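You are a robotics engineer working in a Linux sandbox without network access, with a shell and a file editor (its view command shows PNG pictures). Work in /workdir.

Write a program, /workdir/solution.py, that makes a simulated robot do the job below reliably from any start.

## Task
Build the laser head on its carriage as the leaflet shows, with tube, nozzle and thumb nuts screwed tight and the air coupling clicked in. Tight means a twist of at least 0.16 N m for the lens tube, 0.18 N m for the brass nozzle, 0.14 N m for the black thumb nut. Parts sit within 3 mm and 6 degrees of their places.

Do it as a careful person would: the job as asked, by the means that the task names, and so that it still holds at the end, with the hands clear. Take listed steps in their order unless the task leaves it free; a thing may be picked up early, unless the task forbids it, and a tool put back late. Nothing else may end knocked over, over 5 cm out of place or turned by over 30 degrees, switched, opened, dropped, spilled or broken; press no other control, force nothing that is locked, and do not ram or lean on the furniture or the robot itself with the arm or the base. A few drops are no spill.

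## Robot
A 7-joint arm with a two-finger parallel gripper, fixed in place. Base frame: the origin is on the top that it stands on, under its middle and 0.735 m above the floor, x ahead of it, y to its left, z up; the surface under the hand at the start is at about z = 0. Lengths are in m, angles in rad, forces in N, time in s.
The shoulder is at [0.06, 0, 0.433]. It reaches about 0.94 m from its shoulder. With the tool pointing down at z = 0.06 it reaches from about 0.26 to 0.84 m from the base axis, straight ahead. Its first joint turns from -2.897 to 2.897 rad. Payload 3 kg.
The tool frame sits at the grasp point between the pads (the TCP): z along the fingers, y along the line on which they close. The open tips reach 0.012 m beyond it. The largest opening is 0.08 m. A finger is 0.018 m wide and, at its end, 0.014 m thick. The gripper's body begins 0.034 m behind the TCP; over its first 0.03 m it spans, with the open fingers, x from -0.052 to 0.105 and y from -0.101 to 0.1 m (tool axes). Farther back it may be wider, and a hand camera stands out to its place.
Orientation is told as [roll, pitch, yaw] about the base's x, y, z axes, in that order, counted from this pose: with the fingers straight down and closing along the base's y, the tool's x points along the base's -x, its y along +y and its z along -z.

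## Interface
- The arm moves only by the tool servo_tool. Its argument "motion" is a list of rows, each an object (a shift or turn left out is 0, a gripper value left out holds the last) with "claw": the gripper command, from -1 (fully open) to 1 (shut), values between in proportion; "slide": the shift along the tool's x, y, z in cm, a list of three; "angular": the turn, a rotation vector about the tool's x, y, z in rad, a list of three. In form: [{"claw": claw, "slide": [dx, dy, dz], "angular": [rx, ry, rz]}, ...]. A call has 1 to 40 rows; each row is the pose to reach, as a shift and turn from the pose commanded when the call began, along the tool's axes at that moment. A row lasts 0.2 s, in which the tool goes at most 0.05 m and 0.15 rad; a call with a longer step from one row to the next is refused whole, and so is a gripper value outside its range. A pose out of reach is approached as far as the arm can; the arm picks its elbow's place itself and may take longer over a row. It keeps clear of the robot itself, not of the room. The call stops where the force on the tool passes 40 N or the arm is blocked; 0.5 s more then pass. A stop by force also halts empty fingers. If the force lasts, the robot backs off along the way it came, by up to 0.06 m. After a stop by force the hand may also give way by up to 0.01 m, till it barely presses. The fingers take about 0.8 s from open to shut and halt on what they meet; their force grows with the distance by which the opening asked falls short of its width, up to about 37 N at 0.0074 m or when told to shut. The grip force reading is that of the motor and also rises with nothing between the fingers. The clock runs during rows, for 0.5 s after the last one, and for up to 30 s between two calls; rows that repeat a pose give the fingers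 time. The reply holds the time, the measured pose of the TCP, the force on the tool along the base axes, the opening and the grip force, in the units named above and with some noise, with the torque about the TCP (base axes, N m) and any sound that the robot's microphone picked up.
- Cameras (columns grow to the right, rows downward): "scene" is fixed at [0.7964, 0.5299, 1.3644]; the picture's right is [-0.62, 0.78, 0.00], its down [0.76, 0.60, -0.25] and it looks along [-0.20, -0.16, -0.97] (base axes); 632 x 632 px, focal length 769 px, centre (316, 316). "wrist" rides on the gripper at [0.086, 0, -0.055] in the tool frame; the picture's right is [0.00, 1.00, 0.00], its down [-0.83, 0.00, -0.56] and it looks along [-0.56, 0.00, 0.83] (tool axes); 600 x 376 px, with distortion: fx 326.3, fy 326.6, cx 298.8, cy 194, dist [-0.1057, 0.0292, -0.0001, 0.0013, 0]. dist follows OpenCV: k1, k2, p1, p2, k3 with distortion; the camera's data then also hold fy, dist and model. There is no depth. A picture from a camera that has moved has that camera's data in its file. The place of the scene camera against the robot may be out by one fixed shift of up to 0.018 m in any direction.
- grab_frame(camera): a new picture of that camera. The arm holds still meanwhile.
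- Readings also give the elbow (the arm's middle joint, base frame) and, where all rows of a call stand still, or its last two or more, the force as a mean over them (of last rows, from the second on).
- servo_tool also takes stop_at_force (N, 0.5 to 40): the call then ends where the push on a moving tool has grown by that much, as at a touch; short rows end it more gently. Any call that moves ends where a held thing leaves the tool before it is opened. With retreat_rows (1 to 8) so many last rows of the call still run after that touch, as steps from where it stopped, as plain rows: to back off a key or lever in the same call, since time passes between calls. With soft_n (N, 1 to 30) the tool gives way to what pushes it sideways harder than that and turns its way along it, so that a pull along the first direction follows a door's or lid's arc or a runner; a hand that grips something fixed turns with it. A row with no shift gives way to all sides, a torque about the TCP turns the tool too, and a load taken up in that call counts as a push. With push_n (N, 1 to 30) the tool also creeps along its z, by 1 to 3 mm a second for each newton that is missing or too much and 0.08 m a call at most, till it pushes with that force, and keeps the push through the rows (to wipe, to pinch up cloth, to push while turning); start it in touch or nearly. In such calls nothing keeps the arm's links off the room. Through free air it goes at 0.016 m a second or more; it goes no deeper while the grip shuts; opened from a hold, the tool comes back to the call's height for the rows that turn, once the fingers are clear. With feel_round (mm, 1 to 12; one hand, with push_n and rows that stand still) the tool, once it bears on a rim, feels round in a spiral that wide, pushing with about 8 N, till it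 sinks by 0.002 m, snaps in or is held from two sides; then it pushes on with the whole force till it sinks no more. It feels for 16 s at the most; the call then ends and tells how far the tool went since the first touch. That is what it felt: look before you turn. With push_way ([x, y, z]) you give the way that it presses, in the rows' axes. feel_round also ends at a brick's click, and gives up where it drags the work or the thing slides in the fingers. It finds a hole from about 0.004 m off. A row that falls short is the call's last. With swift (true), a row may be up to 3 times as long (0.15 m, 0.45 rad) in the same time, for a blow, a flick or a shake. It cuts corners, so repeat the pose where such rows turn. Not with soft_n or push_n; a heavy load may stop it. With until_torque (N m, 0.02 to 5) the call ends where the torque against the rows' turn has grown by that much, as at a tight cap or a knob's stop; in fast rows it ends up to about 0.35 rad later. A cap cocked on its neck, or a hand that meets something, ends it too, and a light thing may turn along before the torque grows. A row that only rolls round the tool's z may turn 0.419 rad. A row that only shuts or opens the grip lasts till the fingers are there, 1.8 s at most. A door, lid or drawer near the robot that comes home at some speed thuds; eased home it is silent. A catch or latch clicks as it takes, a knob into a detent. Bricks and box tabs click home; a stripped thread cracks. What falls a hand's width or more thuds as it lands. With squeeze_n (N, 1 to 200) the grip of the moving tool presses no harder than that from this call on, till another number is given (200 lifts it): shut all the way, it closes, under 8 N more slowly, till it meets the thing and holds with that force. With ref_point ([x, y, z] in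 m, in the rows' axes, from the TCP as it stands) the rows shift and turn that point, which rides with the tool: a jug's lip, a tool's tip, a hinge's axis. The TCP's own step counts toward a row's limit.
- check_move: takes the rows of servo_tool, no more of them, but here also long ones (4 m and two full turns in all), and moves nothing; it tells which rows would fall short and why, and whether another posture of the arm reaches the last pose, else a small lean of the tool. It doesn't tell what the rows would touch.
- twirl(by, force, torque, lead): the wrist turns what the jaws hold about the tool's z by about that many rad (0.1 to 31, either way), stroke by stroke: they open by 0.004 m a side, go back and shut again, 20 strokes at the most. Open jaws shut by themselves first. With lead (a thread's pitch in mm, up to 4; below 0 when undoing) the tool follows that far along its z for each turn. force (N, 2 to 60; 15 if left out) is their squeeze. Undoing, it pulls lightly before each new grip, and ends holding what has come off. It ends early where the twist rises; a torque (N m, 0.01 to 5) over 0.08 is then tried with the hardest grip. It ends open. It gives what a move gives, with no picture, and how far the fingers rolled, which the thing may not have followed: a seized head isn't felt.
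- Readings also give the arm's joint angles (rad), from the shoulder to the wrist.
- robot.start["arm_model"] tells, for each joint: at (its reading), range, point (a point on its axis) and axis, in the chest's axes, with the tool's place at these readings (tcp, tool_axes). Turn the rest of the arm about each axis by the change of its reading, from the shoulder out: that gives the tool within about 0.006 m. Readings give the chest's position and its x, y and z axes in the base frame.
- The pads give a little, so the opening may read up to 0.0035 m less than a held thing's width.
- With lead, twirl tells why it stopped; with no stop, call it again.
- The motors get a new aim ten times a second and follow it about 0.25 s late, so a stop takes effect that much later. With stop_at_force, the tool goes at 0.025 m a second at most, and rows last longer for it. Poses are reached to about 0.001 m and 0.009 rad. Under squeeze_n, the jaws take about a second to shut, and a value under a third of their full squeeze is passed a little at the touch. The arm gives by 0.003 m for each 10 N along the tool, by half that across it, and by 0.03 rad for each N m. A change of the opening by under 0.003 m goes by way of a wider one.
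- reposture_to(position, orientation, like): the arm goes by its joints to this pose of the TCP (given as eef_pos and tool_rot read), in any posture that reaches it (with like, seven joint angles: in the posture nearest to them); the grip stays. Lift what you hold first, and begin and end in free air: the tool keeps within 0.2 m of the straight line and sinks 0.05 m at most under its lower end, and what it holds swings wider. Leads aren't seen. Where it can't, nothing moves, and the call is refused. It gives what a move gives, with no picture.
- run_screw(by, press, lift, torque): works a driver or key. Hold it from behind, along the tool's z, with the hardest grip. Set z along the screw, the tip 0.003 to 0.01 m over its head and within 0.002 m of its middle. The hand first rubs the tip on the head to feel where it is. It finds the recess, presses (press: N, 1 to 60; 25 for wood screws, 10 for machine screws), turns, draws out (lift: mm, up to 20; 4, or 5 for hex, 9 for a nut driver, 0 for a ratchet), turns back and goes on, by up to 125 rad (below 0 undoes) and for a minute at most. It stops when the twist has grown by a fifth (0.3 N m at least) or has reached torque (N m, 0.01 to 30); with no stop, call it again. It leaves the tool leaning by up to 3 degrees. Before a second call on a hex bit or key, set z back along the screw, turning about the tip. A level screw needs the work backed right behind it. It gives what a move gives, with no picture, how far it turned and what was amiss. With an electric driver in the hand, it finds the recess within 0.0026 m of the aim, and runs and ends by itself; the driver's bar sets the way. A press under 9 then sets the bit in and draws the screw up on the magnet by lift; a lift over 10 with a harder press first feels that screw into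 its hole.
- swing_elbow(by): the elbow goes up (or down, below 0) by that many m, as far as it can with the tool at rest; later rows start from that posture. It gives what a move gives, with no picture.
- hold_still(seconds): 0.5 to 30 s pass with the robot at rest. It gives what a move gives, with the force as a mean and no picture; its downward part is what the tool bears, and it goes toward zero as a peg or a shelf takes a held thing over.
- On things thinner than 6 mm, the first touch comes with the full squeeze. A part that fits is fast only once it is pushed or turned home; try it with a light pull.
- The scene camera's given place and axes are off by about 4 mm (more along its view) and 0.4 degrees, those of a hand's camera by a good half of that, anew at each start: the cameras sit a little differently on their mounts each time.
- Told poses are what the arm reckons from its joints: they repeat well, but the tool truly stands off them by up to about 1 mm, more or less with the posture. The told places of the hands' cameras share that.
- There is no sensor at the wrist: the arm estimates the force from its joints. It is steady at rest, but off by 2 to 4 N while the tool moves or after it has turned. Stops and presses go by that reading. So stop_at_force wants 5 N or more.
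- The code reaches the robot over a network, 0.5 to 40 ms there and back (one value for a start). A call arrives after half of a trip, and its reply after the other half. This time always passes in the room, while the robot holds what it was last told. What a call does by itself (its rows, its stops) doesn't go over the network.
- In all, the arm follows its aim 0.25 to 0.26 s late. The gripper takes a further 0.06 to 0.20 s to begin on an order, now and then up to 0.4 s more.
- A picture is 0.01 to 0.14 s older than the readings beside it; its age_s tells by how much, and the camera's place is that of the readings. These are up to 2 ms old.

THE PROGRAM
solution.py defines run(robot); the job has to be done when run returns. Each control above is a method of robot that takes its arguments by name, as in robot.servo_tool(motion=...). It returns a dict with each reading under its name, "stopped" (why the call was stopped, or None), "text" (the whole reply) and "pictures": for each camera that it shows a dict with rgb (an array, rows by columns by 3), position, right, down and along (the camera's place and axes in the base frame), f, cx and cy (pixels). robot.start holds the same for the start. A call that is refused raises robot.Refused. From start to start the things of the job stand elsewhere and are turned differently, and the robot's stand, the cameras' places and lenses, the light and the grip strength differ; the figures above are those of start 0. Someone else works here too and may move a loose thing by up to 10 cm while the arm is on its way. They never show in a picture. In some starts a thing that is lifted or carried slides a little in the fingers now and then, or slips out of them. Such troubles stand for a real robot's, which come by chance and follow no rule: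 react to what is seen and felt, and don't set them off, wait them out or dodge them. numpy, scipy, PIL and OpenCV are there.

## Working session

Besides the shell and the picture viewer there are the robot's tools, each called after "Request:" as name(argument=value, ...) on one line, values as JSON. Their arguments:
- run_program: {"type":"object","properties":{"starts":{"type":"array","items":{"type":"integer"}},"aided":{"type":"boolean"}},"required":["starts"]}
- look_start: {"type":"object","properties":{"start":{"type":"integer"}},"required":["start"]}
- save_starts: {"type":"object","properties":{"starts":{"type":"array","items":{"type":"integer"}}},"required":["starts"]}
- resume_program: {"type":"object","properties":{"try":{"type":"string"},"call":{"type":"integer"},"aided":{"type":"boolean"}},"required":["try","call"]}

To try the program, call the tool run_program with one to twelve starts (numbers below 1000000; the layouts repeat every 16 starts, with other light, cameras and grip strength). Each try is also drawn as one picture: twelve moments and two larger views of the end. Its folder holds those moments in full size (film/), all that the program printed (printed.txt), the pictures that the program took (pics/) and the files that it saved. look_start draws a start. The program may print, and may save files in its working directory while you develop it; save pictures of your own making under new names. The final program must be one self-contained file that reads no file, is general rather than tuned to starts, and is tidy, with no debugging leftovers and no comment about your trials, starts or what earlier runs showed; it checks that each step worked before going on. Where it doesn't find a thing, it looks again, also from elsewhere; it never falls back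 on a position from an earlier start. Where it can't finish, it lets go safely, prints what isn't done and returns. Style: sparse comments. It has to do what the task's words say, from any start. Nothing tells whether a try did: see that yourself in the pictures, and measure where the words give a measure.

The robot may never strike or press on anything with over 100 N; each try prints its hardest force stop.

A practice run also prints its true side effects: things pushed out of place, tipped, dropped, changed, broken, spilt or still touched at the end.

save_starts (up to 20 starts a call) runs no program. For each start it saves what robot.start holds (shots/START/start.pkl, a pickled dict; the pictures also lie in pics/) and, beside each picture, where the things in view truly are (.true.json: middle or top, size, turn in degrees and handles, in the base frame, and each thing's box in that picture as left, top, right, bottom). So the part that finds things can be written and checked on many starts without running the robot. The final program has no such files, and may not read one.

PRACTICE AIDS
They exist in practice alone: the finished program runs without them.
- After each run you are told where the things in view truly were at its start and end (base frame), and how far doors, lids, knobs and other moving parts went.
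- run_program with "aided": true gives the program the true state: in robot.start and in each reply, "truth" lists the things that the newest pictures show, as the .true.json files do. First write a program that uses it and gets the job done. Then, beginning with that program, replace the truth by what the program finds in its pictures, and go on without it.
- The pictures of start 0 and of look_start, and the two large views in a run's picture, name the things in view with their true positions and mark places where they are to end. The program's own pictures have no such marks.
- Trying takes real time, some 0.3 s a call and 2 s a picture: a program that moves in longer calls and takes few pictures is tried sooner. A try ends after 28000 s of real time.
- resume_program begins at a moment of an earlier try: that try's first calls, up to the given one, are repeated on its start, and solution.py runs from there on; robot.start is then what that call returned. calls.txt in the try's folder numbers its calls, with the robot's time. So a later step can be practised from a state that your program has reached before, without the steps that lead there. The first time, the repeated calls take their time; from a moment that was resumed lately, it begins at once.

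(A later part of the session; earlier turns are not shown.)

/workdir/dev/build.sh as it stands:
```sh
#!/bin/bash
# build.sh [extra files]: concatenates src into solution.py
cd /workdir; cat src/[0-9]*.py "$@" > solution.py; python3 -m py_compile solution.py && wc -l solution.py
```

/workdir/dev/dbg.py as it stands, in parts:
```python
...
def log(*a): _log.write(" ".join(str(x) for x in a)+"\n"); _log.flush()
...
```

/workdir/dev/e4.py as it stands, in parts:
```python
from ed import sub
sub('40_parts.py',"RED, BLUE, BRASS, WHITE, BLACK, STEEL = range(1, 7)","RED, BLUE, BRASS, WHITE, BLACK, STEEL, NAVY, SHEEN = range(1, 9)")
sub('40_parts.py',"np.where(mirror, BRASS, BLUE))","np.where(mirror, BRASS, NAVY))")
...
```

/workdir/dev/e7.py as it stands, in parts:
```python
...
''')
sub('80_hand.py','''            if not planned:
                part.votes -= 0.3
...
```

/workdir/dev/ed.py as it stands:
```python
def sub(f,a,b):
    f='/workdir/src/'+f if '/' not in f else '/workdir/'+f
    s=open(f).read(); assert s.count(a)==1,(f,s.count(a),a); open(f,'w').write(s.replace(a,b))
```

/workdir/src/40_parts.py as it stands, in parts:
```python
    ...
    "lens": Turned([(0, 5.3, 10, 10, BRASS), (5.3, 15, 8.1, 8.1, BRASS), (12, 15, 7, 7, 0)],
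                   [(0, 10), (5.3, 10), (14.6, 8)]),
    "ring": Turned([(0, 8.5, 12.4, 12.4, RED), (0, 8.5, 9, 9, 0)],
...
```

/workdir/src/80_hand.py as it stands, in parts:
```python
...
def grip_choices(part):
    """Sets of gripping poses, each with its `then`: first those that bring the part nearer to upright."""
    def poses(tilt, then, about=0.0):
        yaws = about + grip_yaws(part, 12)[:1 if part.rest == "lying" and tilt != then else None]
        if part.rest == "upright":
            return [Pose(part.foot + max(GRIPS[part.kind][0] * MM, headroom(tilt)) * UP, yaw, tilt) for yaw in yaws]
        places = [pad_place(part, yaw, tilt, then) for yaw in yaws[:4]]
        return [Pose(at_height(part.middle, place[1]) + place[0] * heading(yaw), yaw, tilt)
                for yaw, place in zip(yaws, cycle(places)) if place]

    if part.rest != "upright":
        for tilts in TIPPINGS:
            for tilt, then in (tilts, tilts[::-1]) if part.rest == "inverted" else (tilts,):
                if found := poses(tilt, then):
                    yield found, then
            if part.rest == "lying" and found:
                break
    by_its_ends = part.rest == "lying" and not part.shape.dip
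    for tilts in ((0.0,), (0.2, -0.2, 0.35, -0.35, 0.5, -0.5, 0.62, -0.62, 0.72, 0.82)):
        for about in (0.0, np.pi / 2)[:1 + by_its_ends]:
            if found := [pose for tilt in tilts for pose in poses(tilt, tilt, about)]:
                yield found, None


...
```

```bash
cd /workdir; grep -E "^(STEP|TOOK|PUT|  !|  grip|FAST)" runs/028_start48/log.txt | sed -E 's/ +/ /g' | cut -c1-150 | head -70
```

```text
 ! travel Trouble there is no clear way
STEP nozzle call 39
 grip nozzle [0.6528 0.1775 0.0162] upright tw 151 tilt 0.85 open 0.047 then -0.62
TOOK nozzle [0.6529 0.1768 0.0205] [ 3.2745 0. -3.0902] open 0.0345 [('nozzle', [0.651, 0.177, 0.021], 0, 165.0)]
PUT nozzle -0.62
 grip nozzle [0.6616 0.1932 0.0234] lying tw -90 tilt 0.90 open 0.047 then -0.62
 grip nozzle [0.6532 0.1767 0.0179] lying tw -61 tilt 0.00 open 0.047 then 0.00
TOOK nozzle [0.6607 0.1695 0.0128] [-8.933 -0. 5.4029] open 0.0339 [('nozzle', [0.659, 0.171, 0.013], 122, -104.0)]
PUT nozzle 0.0
 ! travel Trouble a move ended early (stopped in row 4: the held thing left the tool; the commanded pose is now the measured one)
 ! check_fingers Dropped the nozzle left the fingers
 ! put_down Dropped the nozzle left the fingers
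 ! failed nozzle Dropped('the nozzle left the fingers')
STEP lens call 63
 grip lens [0.5811 0.0241 0.0162] upright tw 21 tilt 0.85 open 0.032 then -0.62
TOOK lens [0.5811 0.0253 0.0075] [-6.4627 0. 5.8275] open 0.0187 [('lens', [0.581, 0.025, 0.008], 0, -67.0)]
PUT lens -0.62
 grip lens [0.6273 0.0777 0.0174] lying tw -64 tilt 0.90 open 0.032 then -0.62
 grip lens [0.6394 0.0658 0.0174] inverted tw 66 tilt 0.90 open 0.032 then -0.62
TOOK lens [0.6379 0.0617 0.0075] [-5.1353 0. 8.8176] open 0.0187 [('lens', [0.638, 0.063, 0.008], 180, 53.0)]
PUT lens -0.62
 grip lens [0.6191 0.29 0.0174] lying tw 125 tilt 0.90 open 0.032 then -0.62
TOOK lens [0.6197 0.2872 0.01 ] [-3.7434 -0. 7.5028] open 0.0185 [('lens', [0.619, 0.287, 0.009], 100, 99.0)]
PUT lens -0.62
 grip lens [0.6243 0.2881 0.019 ] upright tw 129 tilt 0.00 open 0.032 then 0.00
TOOK lens [0.6274 0.2842 0.0075] [-0.5798 -0. 11.7035] open 0.0158 [('lens', [0.627, 0.284, 0.008], 0, -23.0)]
FAST lens upright again
PUT lens 0.0
STEP ring call 119
 grip ring [0.72 0.1276 0.0162] upright tw -71 tilt 0.85 open 0.037 then -0.62
TOOK ring [0.7195 0.1275 0.0043] [-9.2962 0. 8.1313] open 0.0238 [('ring', [0.719, 0.128, 0.004], 0, -10.0)]
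PUT ring -0.62
 grip ring [0.7524 0.1306 0.0174] lying tw 109 tilt 0.90 open 0.037 then -0.62
TOOK ring [0.7573 0.1241 0.0124] [1.0146 0. 9.7914] open 0.024 [('ring', [0.756, 0.126, 0.013], 90, 30.0)]
PUT ring -0.62
 grip ring [0.7475 0.138 0.0137] upright tw 109 tilt 0.00 open 0.037 then 0.00
TOOK ring [0.7503 0.134 0.0043] [-0.458 0. 9.7503] open 0.0238 [('ring', [0.75, 0.135, 0.004], 0, -10.0)]
FAST ring upright again
PUT ring 0.0
STEP coupling call 157
 grip coupling [0.1935 0.1965 0.0189] upright tw 28 tilt 0.85 open 0.027 then -0.62
TOOK coupling [0.1922 0.1972 0.0145] [-3.0825 0. 3.1565] open 0.0139 [('coupling', [0.192, 0.199, 0.015], 0, 180.0)]
PUT coupling -0.62
 grip coupling [0.2695 0.2897 0.0135] lying tw 140 tilt 0.00 open 0.041 then 0.00
TOOK coupling [0.2681 0.2793 0.0075] [0.2686 0. 5.7 ] open 0.0286 [('coupling', [0.269, 0.28, 0.008], 87, -164.0)]
PUT coupling 0.0
 grip coupling [0.272 0.2825 0.0174] lying tw -129 tilt 0.90 open 0.027 then -0.62
TOOK coupling [0.273 0.2838 0.0075] [-5.9034 0. 8.6316] open 0.0139 [('coupling', [0.272, 0.285, 0.007], 90, -166.0)]
PUT coupling -0.62
 ! travel Trouble a move ended early (the held thing left the tool; the commanded pose is now the measured one)
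 ! check_fingers Dropped the coupling left the fingers
 ! put_down Dropped the coupling left the fingers
 ! failed coupling Dropped('the coupling left the fingers')
STEP tube call 194
 grip tube [0.7299 0.0315 0.021 ] upright tw 69 tilt 0.85 open 0.042 then -0.62
TOOK tube [0.7298 0.032 0.018 ] [-1.9072 0. 1.9193] open 0.0293 [('tube', [0.73, 0.033, 0.018], 0, 33.0)]
PUT tube -0.62
 grip tube [0.7202 0.0411 0.0135] lying tw -2 tilt 0.00 open 0.048 then 0.00
TOOK tube [0.7115 0.0389 0.015 ] [-0.0427 0. -1.1999] open 0.0356 [('tube', [0.711, 0.039, 0.015], 90, -179.0)]
PUT tube 0.0
 grip tube [0.7208 0.044 0.0174] lying tw 87 tilt 0.90 open 0.042 then -0.62
TOOK tube [0.7202 0.0424 0.015 ] [-2.4648 -0. 2.0421] open 0.0288 [('tube', [0.72, 0.044, 0.015], 90, -178.0)]
PUT tube -0.62
 grip tube [0.7232 0.0454 0.03 ] upright tw 32 tilt 0.00 open 0.042 then 0.00
TOOK tube [0.7231 0.0446 0.018 ] [ 0.7107 -0. 11.6978] open 0.0286 [('tube', [0.723, 0.045, 0.018], 0, 138.0)]
FAST tube upright again
PUT tube 0.0
 ! travel Trouble a move ended early (stopped in row 4: the held thing left the tool; the commanded pose is now the measured one)
 ! check_fingers Dropped the tube left the fingers
 ! put_down Dropped the tube left the fingers
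```

```bash
cd /workdir && grep -B6 "travel Trouble.*held thing" runs/028_start48/log.txt | grep -vE "^(TOOK|PUT)" | cut -c1-210; grep -B7 "travel Trouble.*held thing" runs/027_start54/log.txt | cut -c1-210; head -60 runs/028_start48/log.txt | grep -B3 -A2 "no clear" | cut -c1-200
```

```text
  #60 servo 4  150.8 [0.6542, 0.1758, 0.0578] [-0.001, 0.003, -0.78] F [0.4, 1.9, -0.8] o 0.0486 0.1 q [0.9, -0.0, 1.8, 0.0, 0.4, 1.1] 
  #61 servo 10 {'stop_at_force': 8} 153.3 [0.6543, 0.1758, 0.018] [-0.001, 0.003, -0.78] F [0.4, 0.2, -0.2] o 0.0486 0.0 q [1.0, -0.0, 1.8, 0.0, 0.4, 1.0] 
  #62 servo 1 {'squeeze_n': 30} 154.7 [0.6544, 0.1758, 0.0182] [-0.001, 0.002, -0.78] F [1.0, 1.0, -0.2] o 0.0339 29.8 q [1.0, -0.0, 1.8, 0.0, 0.4, 1.1] 
  #63 servo 4  156.7 [0.6542, 0.1756, 0.068] [0.002, 0.0, -0.78] F [1.0, 0.3, 0.1] o 0.0 29.5 q [0.8, -0.0, 1.9, 0.0, 0.4, 1.0] ['stopped in row 4: the held thing left the tool; the commanded pose is now the me
  ! travel Trouble a move ended early (stopped in row 4: the held thing left the tool; the commanded pose is now the measured one)
--
  #191 servo 10 {'stop_at_force': 8} 416.7 [0.2734, 0.2808, 0.0176] [-0.005, 0.897, -1.346] F [-0.1, 0.7, -0.5] o 0.0264 0.0 q [0.8, 0.1, 2.5, 2.0, 0.9, -0.2] 
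  #192 servo 1 {'squeeze_n': 30} 418.0 [0.2734, 0.2808, 0.0175] [-0.005, 0.897, -1.346] F [0.0, 0.8, -0.5] o 0.0139 26.5 q [0.8, 0.1, 2.5, 2.0, 0.9, -0.2] 
  #193 servo 4  420.1 [0.2734, 0.2806, 0.0673] [-0.005, 0.897, -1.346] F [0.0, 0.9, -1.3] o 0.0141 0.1 q [0.6, 0.2, 2.6, 2.0, 0.8, -0.1] 
  #194 repos 0  421.4 [0.2738, 0.2807, 0.0673] [0.142, 0.883, -1.164] F [-0.4, 1.1, 0.6] o 0.0 0.8 q [0.6, 0.2, 2.6, 2.0, 0.8, -0.2] ['stopped: the held thing left the tool; the commanded pose is now the measur
  ! travel Trouble a move ended early (the held thing left the tool; the commanded pose is now the measured one)
--
  #239 servo 10 {'stop_at_force': 8} 511.1 [0.7236, 0.0449, 0.0297] [0.0, -0.003, 0.628] F [0.3, -1.0, -1.1] o 0.0429 0.1 q [1.0, -0.0, 1.6, 0.0, 0.5, -0.6] 
  #240 servo 1 {'squeeze_n': 30} 512.6 [0.7236, 0.045, 0.0297] [0.002, -0.003, 0.628] F [0.1, -1.0, -0.8] o 0.0286 29.2 q [1.0, -0.0, 1.6, 0.0, 0.5, -0.6] 
FAST tube upright again
  #241 servo 4  515.4 [0.7232, 0.0446, 0.0796] [0.0, -0.003, 0.628] F [-0.1, -0.9, -3.1] o 0.0 11.6 q [0.9, 0.0, 1.7, 0.0, 0.6, -0.6] ['stopped in row 4: the held thing left the tool; the commanded pose is now 
  ! travel Trouble a move ended early (stopped in row 4: the held thing left the tool; the commanded pose is now the measured one)
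  #284 servo 1 {'squeeze_n': 30} 704.4 [0.2627, 0.3228, 0.0182] [-0.001, 0.902, 0.115] F [-1.1, -0.5, 0.7] o 0.023 26.6 q [0.9, 0.1, 2.1, 0.5, 1.0, 0.2] 
TOOK nut [0.2544 0.3219 0.012 ] [ 0.3291  0.     10.4158] open 0.023 [('nut', [0.254, 0.322, 0.012], 90, 94.0), ('nut', [0.529, 0.133, 0.062], 0, 47.0)]
PUT nut -0.62
  #285 servo 4  706.3 [0.2623, 0.3228, 0.0681] [-0.002, 0.9, 0.115] F [0.3, -0.5, 1.2] o 0.023 27.2 q [0.7, 0.1, 2.2, 0.5, 1.1, 0.2] 
  REFUSED reposture_to {'position': [0.2515813827977531, 0.31644401327749766, 0.06544339596804666], 'orientation': [1.1102230246251565e-16, -0.62, 1.8653668633346068], 'like': [0.8305140105922728, 0.53409332857
  #286 repos 0  709.2 [0.2508, 0.3703, 0.0713] [0.841, -0.058, 0.977] F [-0.9, -0.4, 1.3] o 0.023 27.1 q [0.6, 0.1, 2.4, 1.3, 0.8, -1.4] 
  #287 repos 0  712.4 [0.2516, 0.3165, 0.0657] [0.004, -0.616, 1.866] F [0.5, 1.4, 0.3] o 0.0 21.6 q [0.5, 0.1, 2.5, 2.1, 0.5, -3.1] ['stopped: the held thing left the tool; the commanded pose is now the measur
  ! travel Trouble a move ended early (the held thing left the tool; the commanded pose is now the measured one)
  #29 repos 0  68.9 [0.3258, -0.0535, 0.1571] [-0.003, -0.599, -2.7] F [0.2, -2.1, -0.3] o 0.0801 0.0 q [0.2, 0.0, 2.7, -0.4, 0.8, -3.3] 
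  #30 picture wrist 
  saw wheel(0.296 -0.070 t1.33 v1.50)
  ! travel Trouble there is no clear way
  #31 servo 10  81.2 [0.4359, -0.0012, 0.3348] [-0.003, -0.599, -2.7] F [-1.0, -1.7, -0.9] o 0.0801 0.1 q [-0.0, 0.1, 2.3, -0.2, 1.4, -3.4] 
  #32 repos 0  84.7 [-0.0269, 0.5416, 0.3338] [0.003, 0.297, -1.414] F [0.8, -1.4, 0.1] o 0.0801 0.1 q [0.0, 0.2, 2.4, -0.0, 0.4, -3.1] 
```

```bash
cd /workdir/dev && cat > /tmp/e1.py <<'EOF'
from ed import sub
sub('40_parts.py','''[(0, 10), (5.3, 10), (14.6, 8)]),''','''[(0, 10), (5.3, 10), (14.6, 8)], dip=0.18),''')
sub('80_hand.py','''and not part.shape.dip''','''and part.shape.dip < 0.3''')
EOF
PYTHONPATH=. python3 /tmp/e1.py; python3 - <<'EOF'
s=open('/workdir/dev/dbg.py').read()
s=s.replace("            s.n+=1\n","            s.n+=1\n            if s.n==650: log('  ! CALL CAP'); raise RuntimeError('call cap')\n")
open('/workdir/dev/dbg.py','w').write(s)
EOF
cd ..; dev/build.sh dev/dbg.py dev/main.py; df -h /workdir | tail -1
```

```text
2072 solution.py
/dev/vda        252G  4.4G   77G   6% /
```

Request:
run_program(starts=[64,49,50,51,52,55,56,58], aided=true)

```text
start 64: the program ran to its end; ended at 1107 s after 359 calls; force stops 0; side effects: none; picture: runs/029_start64/film.png
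truly, at the start (base frame, m): blue mirror slide middle [0.863, 0.255, 0.018], turned 167.0 degrees; red dot pointer middle [0.336, 0.062, 0.017], turned -136.0 degrees; mounted lens middle [0.581, 0.026, 0.008], turned -67.0 degrees; red seal ring middle [0.719, 0.129, 0.004], turned -10.0 degrees; steel spacer middle [0.361, 0.236, 0.005], turned -43.0 degrees; white guide wheel middle [0.456, 0.327, 0.006], turned -147.0 degrees; steel spacer middle [0.299, 0.364, 0.005], turned 93.0 degrees; white guide wheel middle [0.296, -0.068, 0.006], turned -62.0 degrees; air coupling middle [0.192, 0.199, 0.015], turned 179.0 degrees; lens tube middle [0.729, 0.034, 0.018], turned 34.0 degrees; brass nozzle middle [0.652, 0.178, 0.021], turned 165.0 degrees; black thumb nut middle [0.471, 0.012, 0.007], turned -43.0 degrees; black thumb nut middle [0.205, 0.382, 0.007], turned 122.0 degrees; drilled block middle [0.26, 0.04, 0.008], turned -180.0 degrees; leaflet middle [0.578, -0.154, 0.133], turned -177.0 degrees
truly, at the end (base frame, m): blue mirror slide middle [0.524, 0.11, 0.06], turned 180.0 degrees; red dot pointer middle [0.436, 0.097, 0.059], turned -150.0 degrees; white guide wheel middle [0.442, 0.17, 0.05], turned 148.0 degrees; white guide wheel middle [0.518, 0.17, 0.05], turned -49.0 degrees; air coupling middle [0.436, 0.123, 0.065], turned 141.0 degrees; lens tube middle [0.48, 0.11, 0.078], turned 44.0 degrees; brass nozzle middle [0.48, 0.11, 0.11], turned 179.0 degrees; black thumb nut middle [0.518, 0.17, 0.062], turned 50.0 degrees; black thumb nut middle [0.442, 0.17, 0.062], turned -167.0 degrees; leaflet middle [0.578, -0.154, 0.133], turned -177.0 degrees; drilled block middle [0.26, 0.04, 0.008], turned -180.0 degrees

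start 49: the program ran to its end; ended at 1034 s after 303 calls; force stops 0; side effects: none; picture: runs/029_start49/film.png
truly, at the start (base frame, m): blue mirror slide middle [0.089, 0.31, 0.018], turned 82.0 degrees; red dot pointer middle [0.694, 0.038, 0.017], turned -20.0 degrees; mounted lens middle [0.244, 0.337, 0.008], turned 52.0 degrees; red seal ring middle [0.362, 0.301, 0.004], turned 40.0 degrees; steel spacer middle [0.775, 0.334, 0.005], turned 164.0 degrees; white guide wheel middle [0.632, 0.19, 0.006], turned 83.0 degrees; steel spacer middle [0.465, 0.092, 0.005], turned -115.0 degrees; white guide wheel middle [0.45, 0.341, 0.006], turned -28.0 degrees; air coupling middle [0.576, 0.213, 0.015], turned -78.0 degrees; lens tube middle [0.646, 0.247, 0.018], turned 115.0 degrees; brass nozzle middle [0.256, 0.002, 0.021], turned -42.0 degrees; black thumb nut middle [0.708, 0.232, 0.007], turned -21.0 degrees; black thumb nut middle [0.564, 0.061, 0.007], turned -29.0 degrees
truly, at the end (base frame, m): blue mirror slide middle [0.426, 0.24, 0.06], turned 0.0 degrees; red dot pointer middle [0.514, 0.253, 0.059], turned 30.0 degrees; white guide wheel middle [0.432, 0.18, 0.05], turned -1.0 degrees; white guide wheel middle [0.508, 0.18, 0.05], turned -47.0 degrees; air coupling middle [0.515, 0.228, 0.065], turned -71.0 degrees; lens tube middle [0.47, 0.24, 0.078], turned 139.0 degrees; brass nozzle middle [0.47, 0.24, 0.11], turned 17.0 degrees; black thumb nut middle [0.508, 0.18, 0.062], turned 151.0 degrees; black thumb nut middle [0.432, 0.18, 0.062], turned 68.0 degrees; leaflet middle [0.401, 0.485, 0.133], turned 1.0 degrees; drilled block middle [0.69, 0.31, 0.008], turned 0.0 degrees

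start 50: the program ran to its end; ended at 1113 s after 342 calls; force stops 0; side effects: none; picture: runs/029_start50/film.png
truly, at the start (base frame, m): blue mirror slide middle [0.324, 0.727, 0.018], turned 98.0 degrees; red dot pointer middle [0.085, 0.277, 0.017], turned -129.0 degrees; mounted lens middle [0.245, 0.61, 0.008], turned 8.0 degrees; red seal ring middle [0.517, 0.553, 0.004], turned 92.0 degrees; steel spacer middle [0.154, 0.368, 0.005], turned 147.0 degrees; white guide wheel middle [0.012, 0.485, 0.006], turned 87.0 degrees; steel spacer middle [0.275, 0.307, 0.005], turned -71.0 degrees; white guide wheel middle [0.312, 0.629, 0.006], turned 158.0 degrees; air coupling middle [0.356, 0.379, 0.015], turned -166.0 degrees; lens tube middle [0.36, 0.667, 0.018], turned 142.0 degrees; brass nozzle middle [0.373, 0.57, 0.021], turned 154.0 degrees; black thumb nut middle [0.209, 0.383, 0.007], turned -91.0 degrees; black thumb nut middle [0.251, 0.146, 0.007], turned -20.0 degrees; drilled block middle [0.191, 0.248, 0.008], turned -135.0 degrees; leaflet middle [0.534, 0.342, 0.133], turned -137.0 degrees
truly, at the end (base frame, m): blue mirror slide middle [0.328, 0.484, 0.06], turned -135.0 degrees; red dot pointer middle [0.275, 0.412, 0.059], turned 167.0 degrees; white guide wheel middle [0.228, 0.468, 0.05], turned 60.0 degrees; white guide wheel middle [0.281, 0.522, 0.05], turned 107.0 degrees; air coupling middle [0.257, 0.431, 0.065], turned -155.0 degrees; lens tube middle [0.297, 0.453, 0.078], turned 142.0 degrees; brass nozzle middle [0.297, 0.453, 0.11], turned 123.0 degrees; black thumb nut middle [0.281, 0.522, 0.062], turned -71.0 degrees; black thumb nut middle [0.228, 0.468, 0.062], turned -159.0 degrees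; leaflet middle [0.534, 0.342, 0.133], turned -137.0 degrees; drilled block middle [0.191, 0.248, 0.008], turned -135.0 degrees

start 51: the program ran to its end; ended at 1108 s after 332 calls; force stops 0; side effects: none; picture: runs/029_start51/film.png
truly, at the start (base frame, m): blue mirror slide middle [0.715, -0.404, 0.018], turned -121.0 degrees; red dot pointer middle [0.487, 0.059, 0.017], turned 69.0 degrees; mounted lens middle [0.396, -0.406, 0.008], turned -147.0 degrees; red seal ring middle [0.73, -0.463, 0.004], turned 101.0 degrees; steel spacer middle [0.425, -0.19, 0.005], turned 94.0 degrees; white guide wheel middle [0.358, -0.329, 0.006], turned -61.0 degrees; steel spacer middle [0.327, -0.225, 0.005], turned 44.0 degrees; white guide wheel middle [0.697, -0.313, 0.006], turned -37.0 degrees; air coupling middle [0.147, -0.19, 0.015], turned 10.0 degrees; lens tube middle [0.553, -0.34, 0.018], turned -140.0 degrees; brass nozzle middle [0.613, -0.149, 0.021], turned 173.0 degrees; black thumb nut middle [0.283, -0.273, 0.007], turned -6.0 degrees; black thumb nut middle [0.368, -0.148, 0.007], turned -124.0 degrees; drilled block middle [0.248, -0.191, 0.008], turned 135.0 degrees
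truly, at the end (base frame, m): blue mirror slide middle [0.484, -0.328, 0.06], turned 134.0 degrees; red dot pointer middle [0.412, -0.275, 0.059], turned -26.0 degrees; white guide wheel middle [0.522, -0.282, 0.05], turned -46.0 degrees; white guide wheel middle [0.468, -0.227, 0.05], turned -59.0 degrees; air coupling middle [0.431, -0.257, 0.065], turned 30.0 degrees; lens tube middle [0.453, -0.297, 0.078], turned -7.0 degrees; brass nozzle middle [0.453, -0.297, 0.11], turned -132.0 degrees; black thumb nut middle [0.468, -0.228, 0.062], turned -140.0 degrees; black thumb nut middle [0.522, -0.281, 0.062], turned -104.0 degrees; leaflet middle [0.281, -0.481, 0.133], turned 134.0 degrees; drilled block middle [0.248, -0.191, 0.008], turned 135.0 degrees

start 52: the program ran to its end; ended at 950 s after 294 calls; force stops 0; side effects: none; picture: runs/029_start52/film.png
truly, at the start (base frame, m): blue mirror slide middle [0.342, 0.242, 0.018], turned 141.0 degrees; red dot pointer middle [0.299, 0.221, 0.017], turned -26.0 degrees; mounted lens middle [0.783, 0.095, 0.008], turned 45.0 degrees; red seal ring middle [0.691, 0.248, 0.004], turned 167.0 degrees; steel spacer middle [0.573, 0.322, 0.005], turned -20.0 degrees; white guide wheel middle [0.274, 0.17, 0.006], turned -123.0 degrees; steel spacer middle [0.182, 0.262, 0.005], turned -82.0 degrees; white guide wheel middle [0.341, 0.369, 0.006], turned 159.0 degrees; air coupling middle [0.333, 0.191, 0.015], turned -60.0 degrees; lens tube middle [0.586, 0.119, 0.018], turned 24.0 degrees; brass nozzle middle [0.825, 0.347, 0.021], turned -57.0 degrees; black thumb nut middle [0.436, 0.393, 0.007], turned -140.0 degrees; black thumb nut middle [0.255, 0.262, 0.007], turned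 -18.0 degrees; drilled block middle [0.26, 0.09, 0.008], turned 180.0 degrees; leaflet middle [0.44, -0.085, 0.133], turned -179.0 degrees
truly, at the end (base frame, m): blue mirror slide middle [0.524, 0.16, 0.06], turned -180.0 degrees; red dot pointer middle [0.436, 0.147, 0.059], turned -1.0 degrees; white guide wheel middle [0.518, 0.22, 0.05], turned 154.0 degrees; white guide wheel middle [0.442, 0.22, 0.05], turned 135.0 degrees; air coupling middle [0.436, 0.173, 0.065], turned -73.0 degrees; lens tube middle [0.48, 0.16, 0.078], turned 72.0 degrees; brass nozzle middle [0.48, 0.16, 0.11], turned 39.0 degrees; black thumb nut middle [0.518, 0.22, 0.062], turned -94.0 degrees; black thumb nut middle [0.442, 0.22, 0.062], turned 86.0 degrees; leaflet middle [0.44, -0.085, 0.133], turned -179.0 degrees; drilled block middle [0.26, 0.09, 0.008], turned 180.0 degrees

start 55: the program ran to its end; ended at 991 s after 314 calls; force stops 0; side effects: none; picture: runs/029_start55/film.png
truly, at the start (base frame, m): blue mirror slide middle [0.369, 0.585, 0.018], turned 77.0 degrees; red dot pointer middle [0.172, 0.373, 0.017], turned 50.0 degrees; mounted lens middle [0.249, 0.739, 0.008], turned 73.0 degrees; red seal ring middle [0.26, 0.586, 0.004], turned -122.0 degrees; steel spacer middle [0.377, 0.104, 0.005], turned 39.0 degrees; white guide wheel middle [0.243, 0.288, 0.006], turned -133.0 degrees; steel spacer middle [0.461, 0.18, 0.005], turned -35.0 degrees; white guide wheel middle [0.357, 0.533, 0.006], turned -86.0 degrees; air coupling middle [0.255, 0.164, 0.015], turned 101.0 degrees; lens tube middle [0.432, 0.729, 0.018], turned -64.0 degrees; brass nozzle middle [0.236, 0.653, 0.021], turned -11.0 degrees; black thumb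 nut middle [0.259, 0.12, 0.007], turned 139.0 degrees; black thumb nut middle [0.222, 0.502, 0.007], turned 84.0 degrees; drilled block middle [0.41, 0.21, 0.008], turned -90.0 degrees; leaflet middle [0.593, 0.459, 0.133], turned -88.0 degrees
truly, at the end (base frame, m): blue mirror slide middle [0.34, 0.474, 0.06], turned -90.0 degrees; red dot pointer middle [0.353, 0.386, 0.059], turned 17.0 degrees; white guide wheel middle [0.28, 0.468, 0.05], turned -139.0 degrees; white guide wheel middle [0.28, 0.392, 0.05], turned -31.0 degrees; air coupling middle [0.327, 0.386, 0.065], turned 115.0 degrees; lens tube middle [0.34, 0.43, 0.078], turned -46.0 degrees; brass nozzle middle [0.34, 0.43, 0.11], turned 36.0 degrees; black thumb nut middle [0.28, 0.392, 0.062], turned -71.0 degrees; black thumb nut middle [0.28, 0.468, 0.062], turned 103.0 degrees; leaflet middle [0.593, 0.459, 0.133], turned -88.0 degrees; drilled block middle [0.41, 0.21, 0.008], turned -90.0 degrees

start 56: the program ran to its end; ended at 1178 s after 305 calls; force stops 0; side effects: none; picture: runs/029_start56/film.png
truly, at the start (base frame, m): blue mirror slide middle [0.65, 0.282, 0.018], turned -20.0 degrees; red dot pointer middle [0.558, 0.002, 0.017], turned 108.0 degrees; mounted lens middle [0.762, 0.313, 0.008], turned -30.0 degrees; red seal ring middle [0.502, 0.318, 0.004], turned 68.0 degrees; steel spacer middle [0.544, 0.043, 0.005], turned -173.0 degrees; white guide wheel middle [0.661, 0.033, 0.006], turned 177.0 degrees; steel spacer middle [0.391, -0.089, 0.005], turned 102.0 degrees; white guide wheel middle [0.422, 0.208, 0.006], turned 122.0 degrees; air coupling middle [0.697, 0.269, 0.015], turned -119.0 degrees; lens tube middle [0.509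, 0.212, 0.018], turned 168.0 degrees; brass nozzle middle [0.737, 0.396, 0.021], turned 111.0 degrees; black thumb nut middle [0.319, 0.088, 0.007], turned -3.0 degrees; black thumb nut middle [0.47, 0.152, 0.007], turned -171.0 degrees; drilled block middle [0.509, -0.071, 0.008], turned -135.0 degrees; leaflet middle [0.782, -0.051, 0.133], turned -135.0 degrees
truly, at the end (base frame, m): blue mirror slide middle [0.646, 0.166, 0.06], turned -135.0 degrees; red dot pointer middle [0.593, 0.095, 0.059], turned 154.0 degrees; white guide wheel middle [0.546, 0.15, 0.05], turned -176.0 degrees; white guide wheel middle [0.6, 0.204, 0.05], turned 119.0 degrees; air coupling middle [0.575, 0.113, 0.065], turned -126.0 degrees; lens tube middle [0.615, 0.135, 0.078], turned 22.0 degrees; brass nozzle middle [0.615, 0.135, 0.11], turned 179.0 degrees; black thumb nut middle [0.546, 0.15, 0.062], turned 28.0 degrees; black thumb nut middle [0.6, 0.204, 0.062], turned -16.0 degrees; leaflet middle [0.782, -0.051, 0.133], turned -135.0 degrees; drilled block middle [0.509, -0.071, 0.008], turned -135.0 degrees

start 58: the program ran to its end; ended at 1114 s after 358 calls; force stops 0; side effects: none; picture: runs/029_start58/film.png
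truly, at the start (base frame, m): blue mirror slide middle [0.481, 0.682, 0.018], turned 21.0 degrees; red dot pointer middle [0.292, 0.372, 0.017], turned 68.0 degrees; mounted lens middle [0.271, 0.74, 0.008], turned -120.0 degrees; red seal ring middle [0.133, 0.735, 0.004], turned -91.0 degrees; steel spacer middle [0.214, 0.127, 0.005], turned 100.0 degrees; white guide wheel middle [0.219, 0.324, 0.006], turned 7.0 degrees; steel spacer middle [0.075, 0.397, 0.005], turned -129.0 degrees; white guide wheel middle [0.08, 0.492, 0.006], turned 177.0 degrees; air coupling middle [0.212, 0.52, 0.015], turned -168.0 degrees; lens tube middle [0.186, 0.558, 0.018], turned 59.0 degrees; brass nozzle middle [0.421, 0.588, 0.021], turned -179.0 degrees; black thumb nut middle [0.222, 0.437, 0.007], turned 138.0 degrees; black thumb nut middle [0.285, 0.236, 0.007], turned -174.0 degrees
truly, at the end (base frame, m): blue mirror slide middle [0.34, 0.574, 0.06], turned -90.0 degrees; red dot pointer middle [0.353, 0.486, 0.059], turned 76.0 degrees; white guide wheel middle [0.28, 0.568, 0.05], turned 1.0 degrees; white guide wheel middle [0.28, 0.492, 0.05], turned 159.0 degrees; air coupling middle [0.327, 0.486, 0.065], turned 14.0 degrees; lens tube middle [0.34, 0.53, 0.078], turned -87.0 degrees; brass nozzle middle [0.34, 0.53, 0.11], turned -24.0 degrees; black thumb nut middle [0.28, 0.568, 0.062], turned 130.0 degrees; black thumb nut middle [0.28, 0.492, 0.062], turned -25.0 degrees; leaflet middle [0.57, 0.421, 0.133], turned -94.0 degrees; drilled block middle [0.41, 0.31, 0.008], turned -90.0 degrees
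```

```bash
cd /workdir; for d in runs/029_*; do echo "$d $(grep -cE '^FOOT' $d/log.txt) foot[$(grep -E '^FOOT' $d/log.txt | awk '{printf "%s ",$NF}')] $(grep -E '^(  !|  REF|TAKEBACK|PUT|FAST.*False)' $d/log.txt | cut -c1-60 | tr '\n' '|' | cut -c1-400) $(grep END $d/log.txt)"; done
```

```text
runs/029_start49 13 foot[0.3 0.5 -0.3 -0.3 0.4 0.5 1.6 0.3 0.2 0.7 0.5 0.6 -0.0 ] PUT spacer 0.2|PUT nozzle 0.2| END cpu 49.811462222
runs/029_start50 14 foot[0.2 0.3 -0.5 -0.4 0.0 0.4 0.2 -0.0 -0.0 0.5 0.3 0.5 None -0.0 ] PUT nut 0.62|  ! travel Trouble a move ended early (the held thing left t|  ! check_fingers Dropped the nozzle left the fingers|  ! insert Dropped the nozzle left the fingers|PUT nozzle -0.2| END cpu 56.298796472
runs/029_start51 13 foot[0.4 0.3 -0.4 -0.2 0.3 0.4 0.1 0.2 0.1 0.3 0.3 0.3 0.1 ] PUT spacer 0.0|PUT coupling -0.2|PUT ring -0.35| END cpu 73.955258775
runs/029_start52 13 foot[0.4 0.2 -0.4 -0.3 0.5 0.5 0.4 0.2 0.1 0.5 0.6 0.7 0.2 ] PUT nozzle -0.5| END cpu 43.616481581
runs/029_start55 13 foot[0.6 0.4 0.0 0.0 0.7 0.5 0.6 0.4 0.5 0.5 0.6 0.6 0.4 ] PUT nut 0.2|PUT tube 0.35| END cpu 46.902996245
runs/029_start56 13 foot[0.0 0.3 -0.4 -0.6 0.3 0.3 -0.0 0.1 -0.2 0.4 0.2 0.4 -0.1 ] PUT nozzle -0.2| END cpu 56.578747619
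runs/029_start58 13 foot[0.2 0.4 -0.5 -0.4 0.5 0.3 0.5 0.3 0.2 0.8 0.5 0.4 -0.0 ] PUT spacer -0.2|PUT coupling -0.62|PUT coupling 0.0|PUT coupling -0.62|PUT slide 0.62| END cpu 63.983125782
runs/029_start64 14 foot[0.3 None 0.3 -0.4 -0.3 0.5 0.2 0.2 0.4 0.1 0.5 0.2 0.4 -0.1 ]   ! travel Trouble a move ended early (the held thing left t|  ! check_fingers Dropped the spacer left the fingers|  ! insert Dropped the spacer left the fingers|  ! travel Trouble a move ended early (the held thing left t|  ! check_fingers Dropped the wheel left the fingers|  ! insert Dropped the wheel left the fingers|PUT wheel 0.2|PUT coupling -0.35|PUT slide 0.62| END cpu 76.576121456
```

View /workdir/runs/029_start58/film.png

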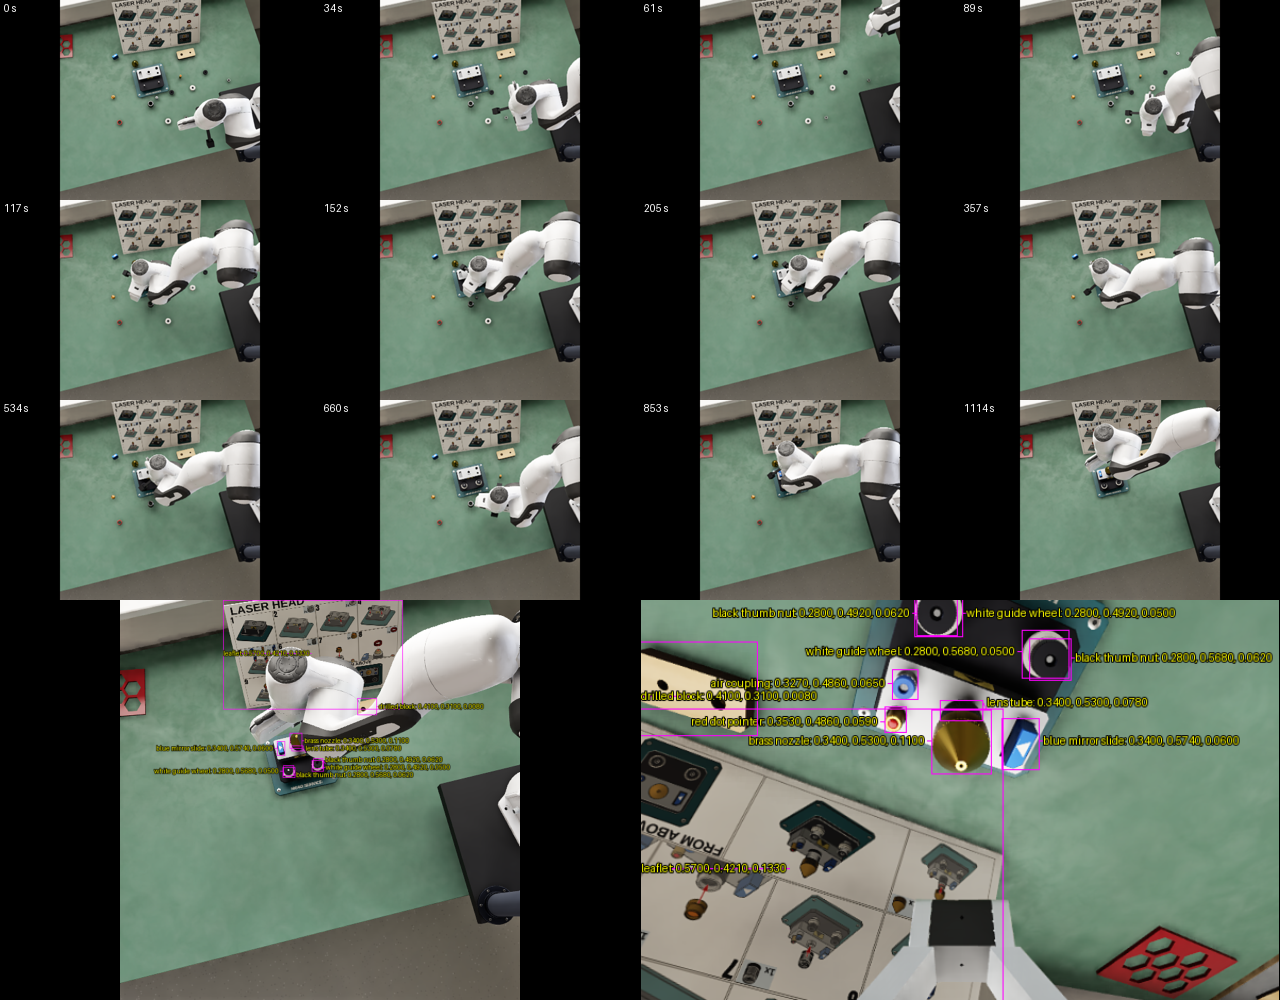

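```bash
cd /workdir && awk '/^IN air/,/^FOOT air/' runs/029_start49/log.txt | sed -E 's/ q \[[^]]*\]//' | cut -c1-330; for d in runs/029_*; do awk '/^IN air/,/^FAST air/' $d/log.txt | grep push_n | sed -E 's/.*q \[[^]]*\]//' | cut -c1-200; done; grep -hE "sound|heard|crack|thud" runs/029_*/log.txt | sed -E "s/.*('[^']*(sound|heard|crack|thud)[^']*').*/\1/" | sort | uniq -c
```

```text
IN air coupling [  0.7   0.4 -56.4] 0.056
  #162 servo 10 {'push_n': 15} 605.0 [0.5161, 0.2289, 0.0772] [0.002, 0.0, 0.351] F [-4.1, -3.1, 14.6] o 0.0139 30.0 ['heard: snap']
  #163 servo 10 {'stop_at_force': 6} 607.8 [0.516, 0.2289, 0.0772] [0.002, 0.002, 0.351] F [0.1, -0.6, -1.5] o 0.0139 29.7 ["stopped in row 10: the force on the tool changed by as much as was asked; the commanded pose now lies on the row's line, as far along as the tool got"]
  #164 servo 1  608.7 [0.516, 0.2289, 0.0772] [0.004, 0.002, 0.351] F [0.6, -0.2, -0.9] o 0.0218 0.0 
FAST air coupling True
  #165 servo 4  610.0 [0.5158, 0.2283, 0.105] [-0.005, -0.005, 0.351] F [0.5, 0.6, -2.4] o 0.0218 0.1 
  #166 servo 1  611.1 [0.5157, 0.2283, 0.1049] [-0.005, -0.003, 0.351] F [0.2, 0.5, -2.3] o 0.0056 0.0 
  #167 servo 1  612.3 [0.5134, 0.2277, 0.1049] [-0.005, -0.003, 0.351] F [1.1, 1.0, -2.1] o 0.0026 0.1 
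  #168 servo 5 {'stop_at_force': 5} 613.8 [0.5144, 0.228, 0.0961] [-0.005, -0.005, 0.351] F [-1.0, -0.7, 1.7] o 0.0026 0.1 
  #169 servo 7 {'stop_at_force': 5.0} 615.4 [0.5139, 0.2281, 0.0926] [-0.005, -0.003, 0.351] F [0.5, 0.2, -0.6] o 0.0026 0.0 ["stopped in row 5: the force on the tool changed by as much as was asked; the commanded pose now lies on the row's line, as far along as the tool got"]
  #170 servo 4  616.7 [0.5143, 0.2277, 0.1088] [-0.002, 0.005, 0.351] F [1.8, 1.3, -3.3] o 0.0026 0.1 
FOOT air coupling 1.6
 ['heard: snap']
 ['heard: snap']
 ['heard: snap']
 ['heard: snap']
 ['heard: snap']
 ['heard: snap']
 
 ['heard: snap']
 ['heard: snap']
      8 'heard: snap'
      1 'heard: thud'
```

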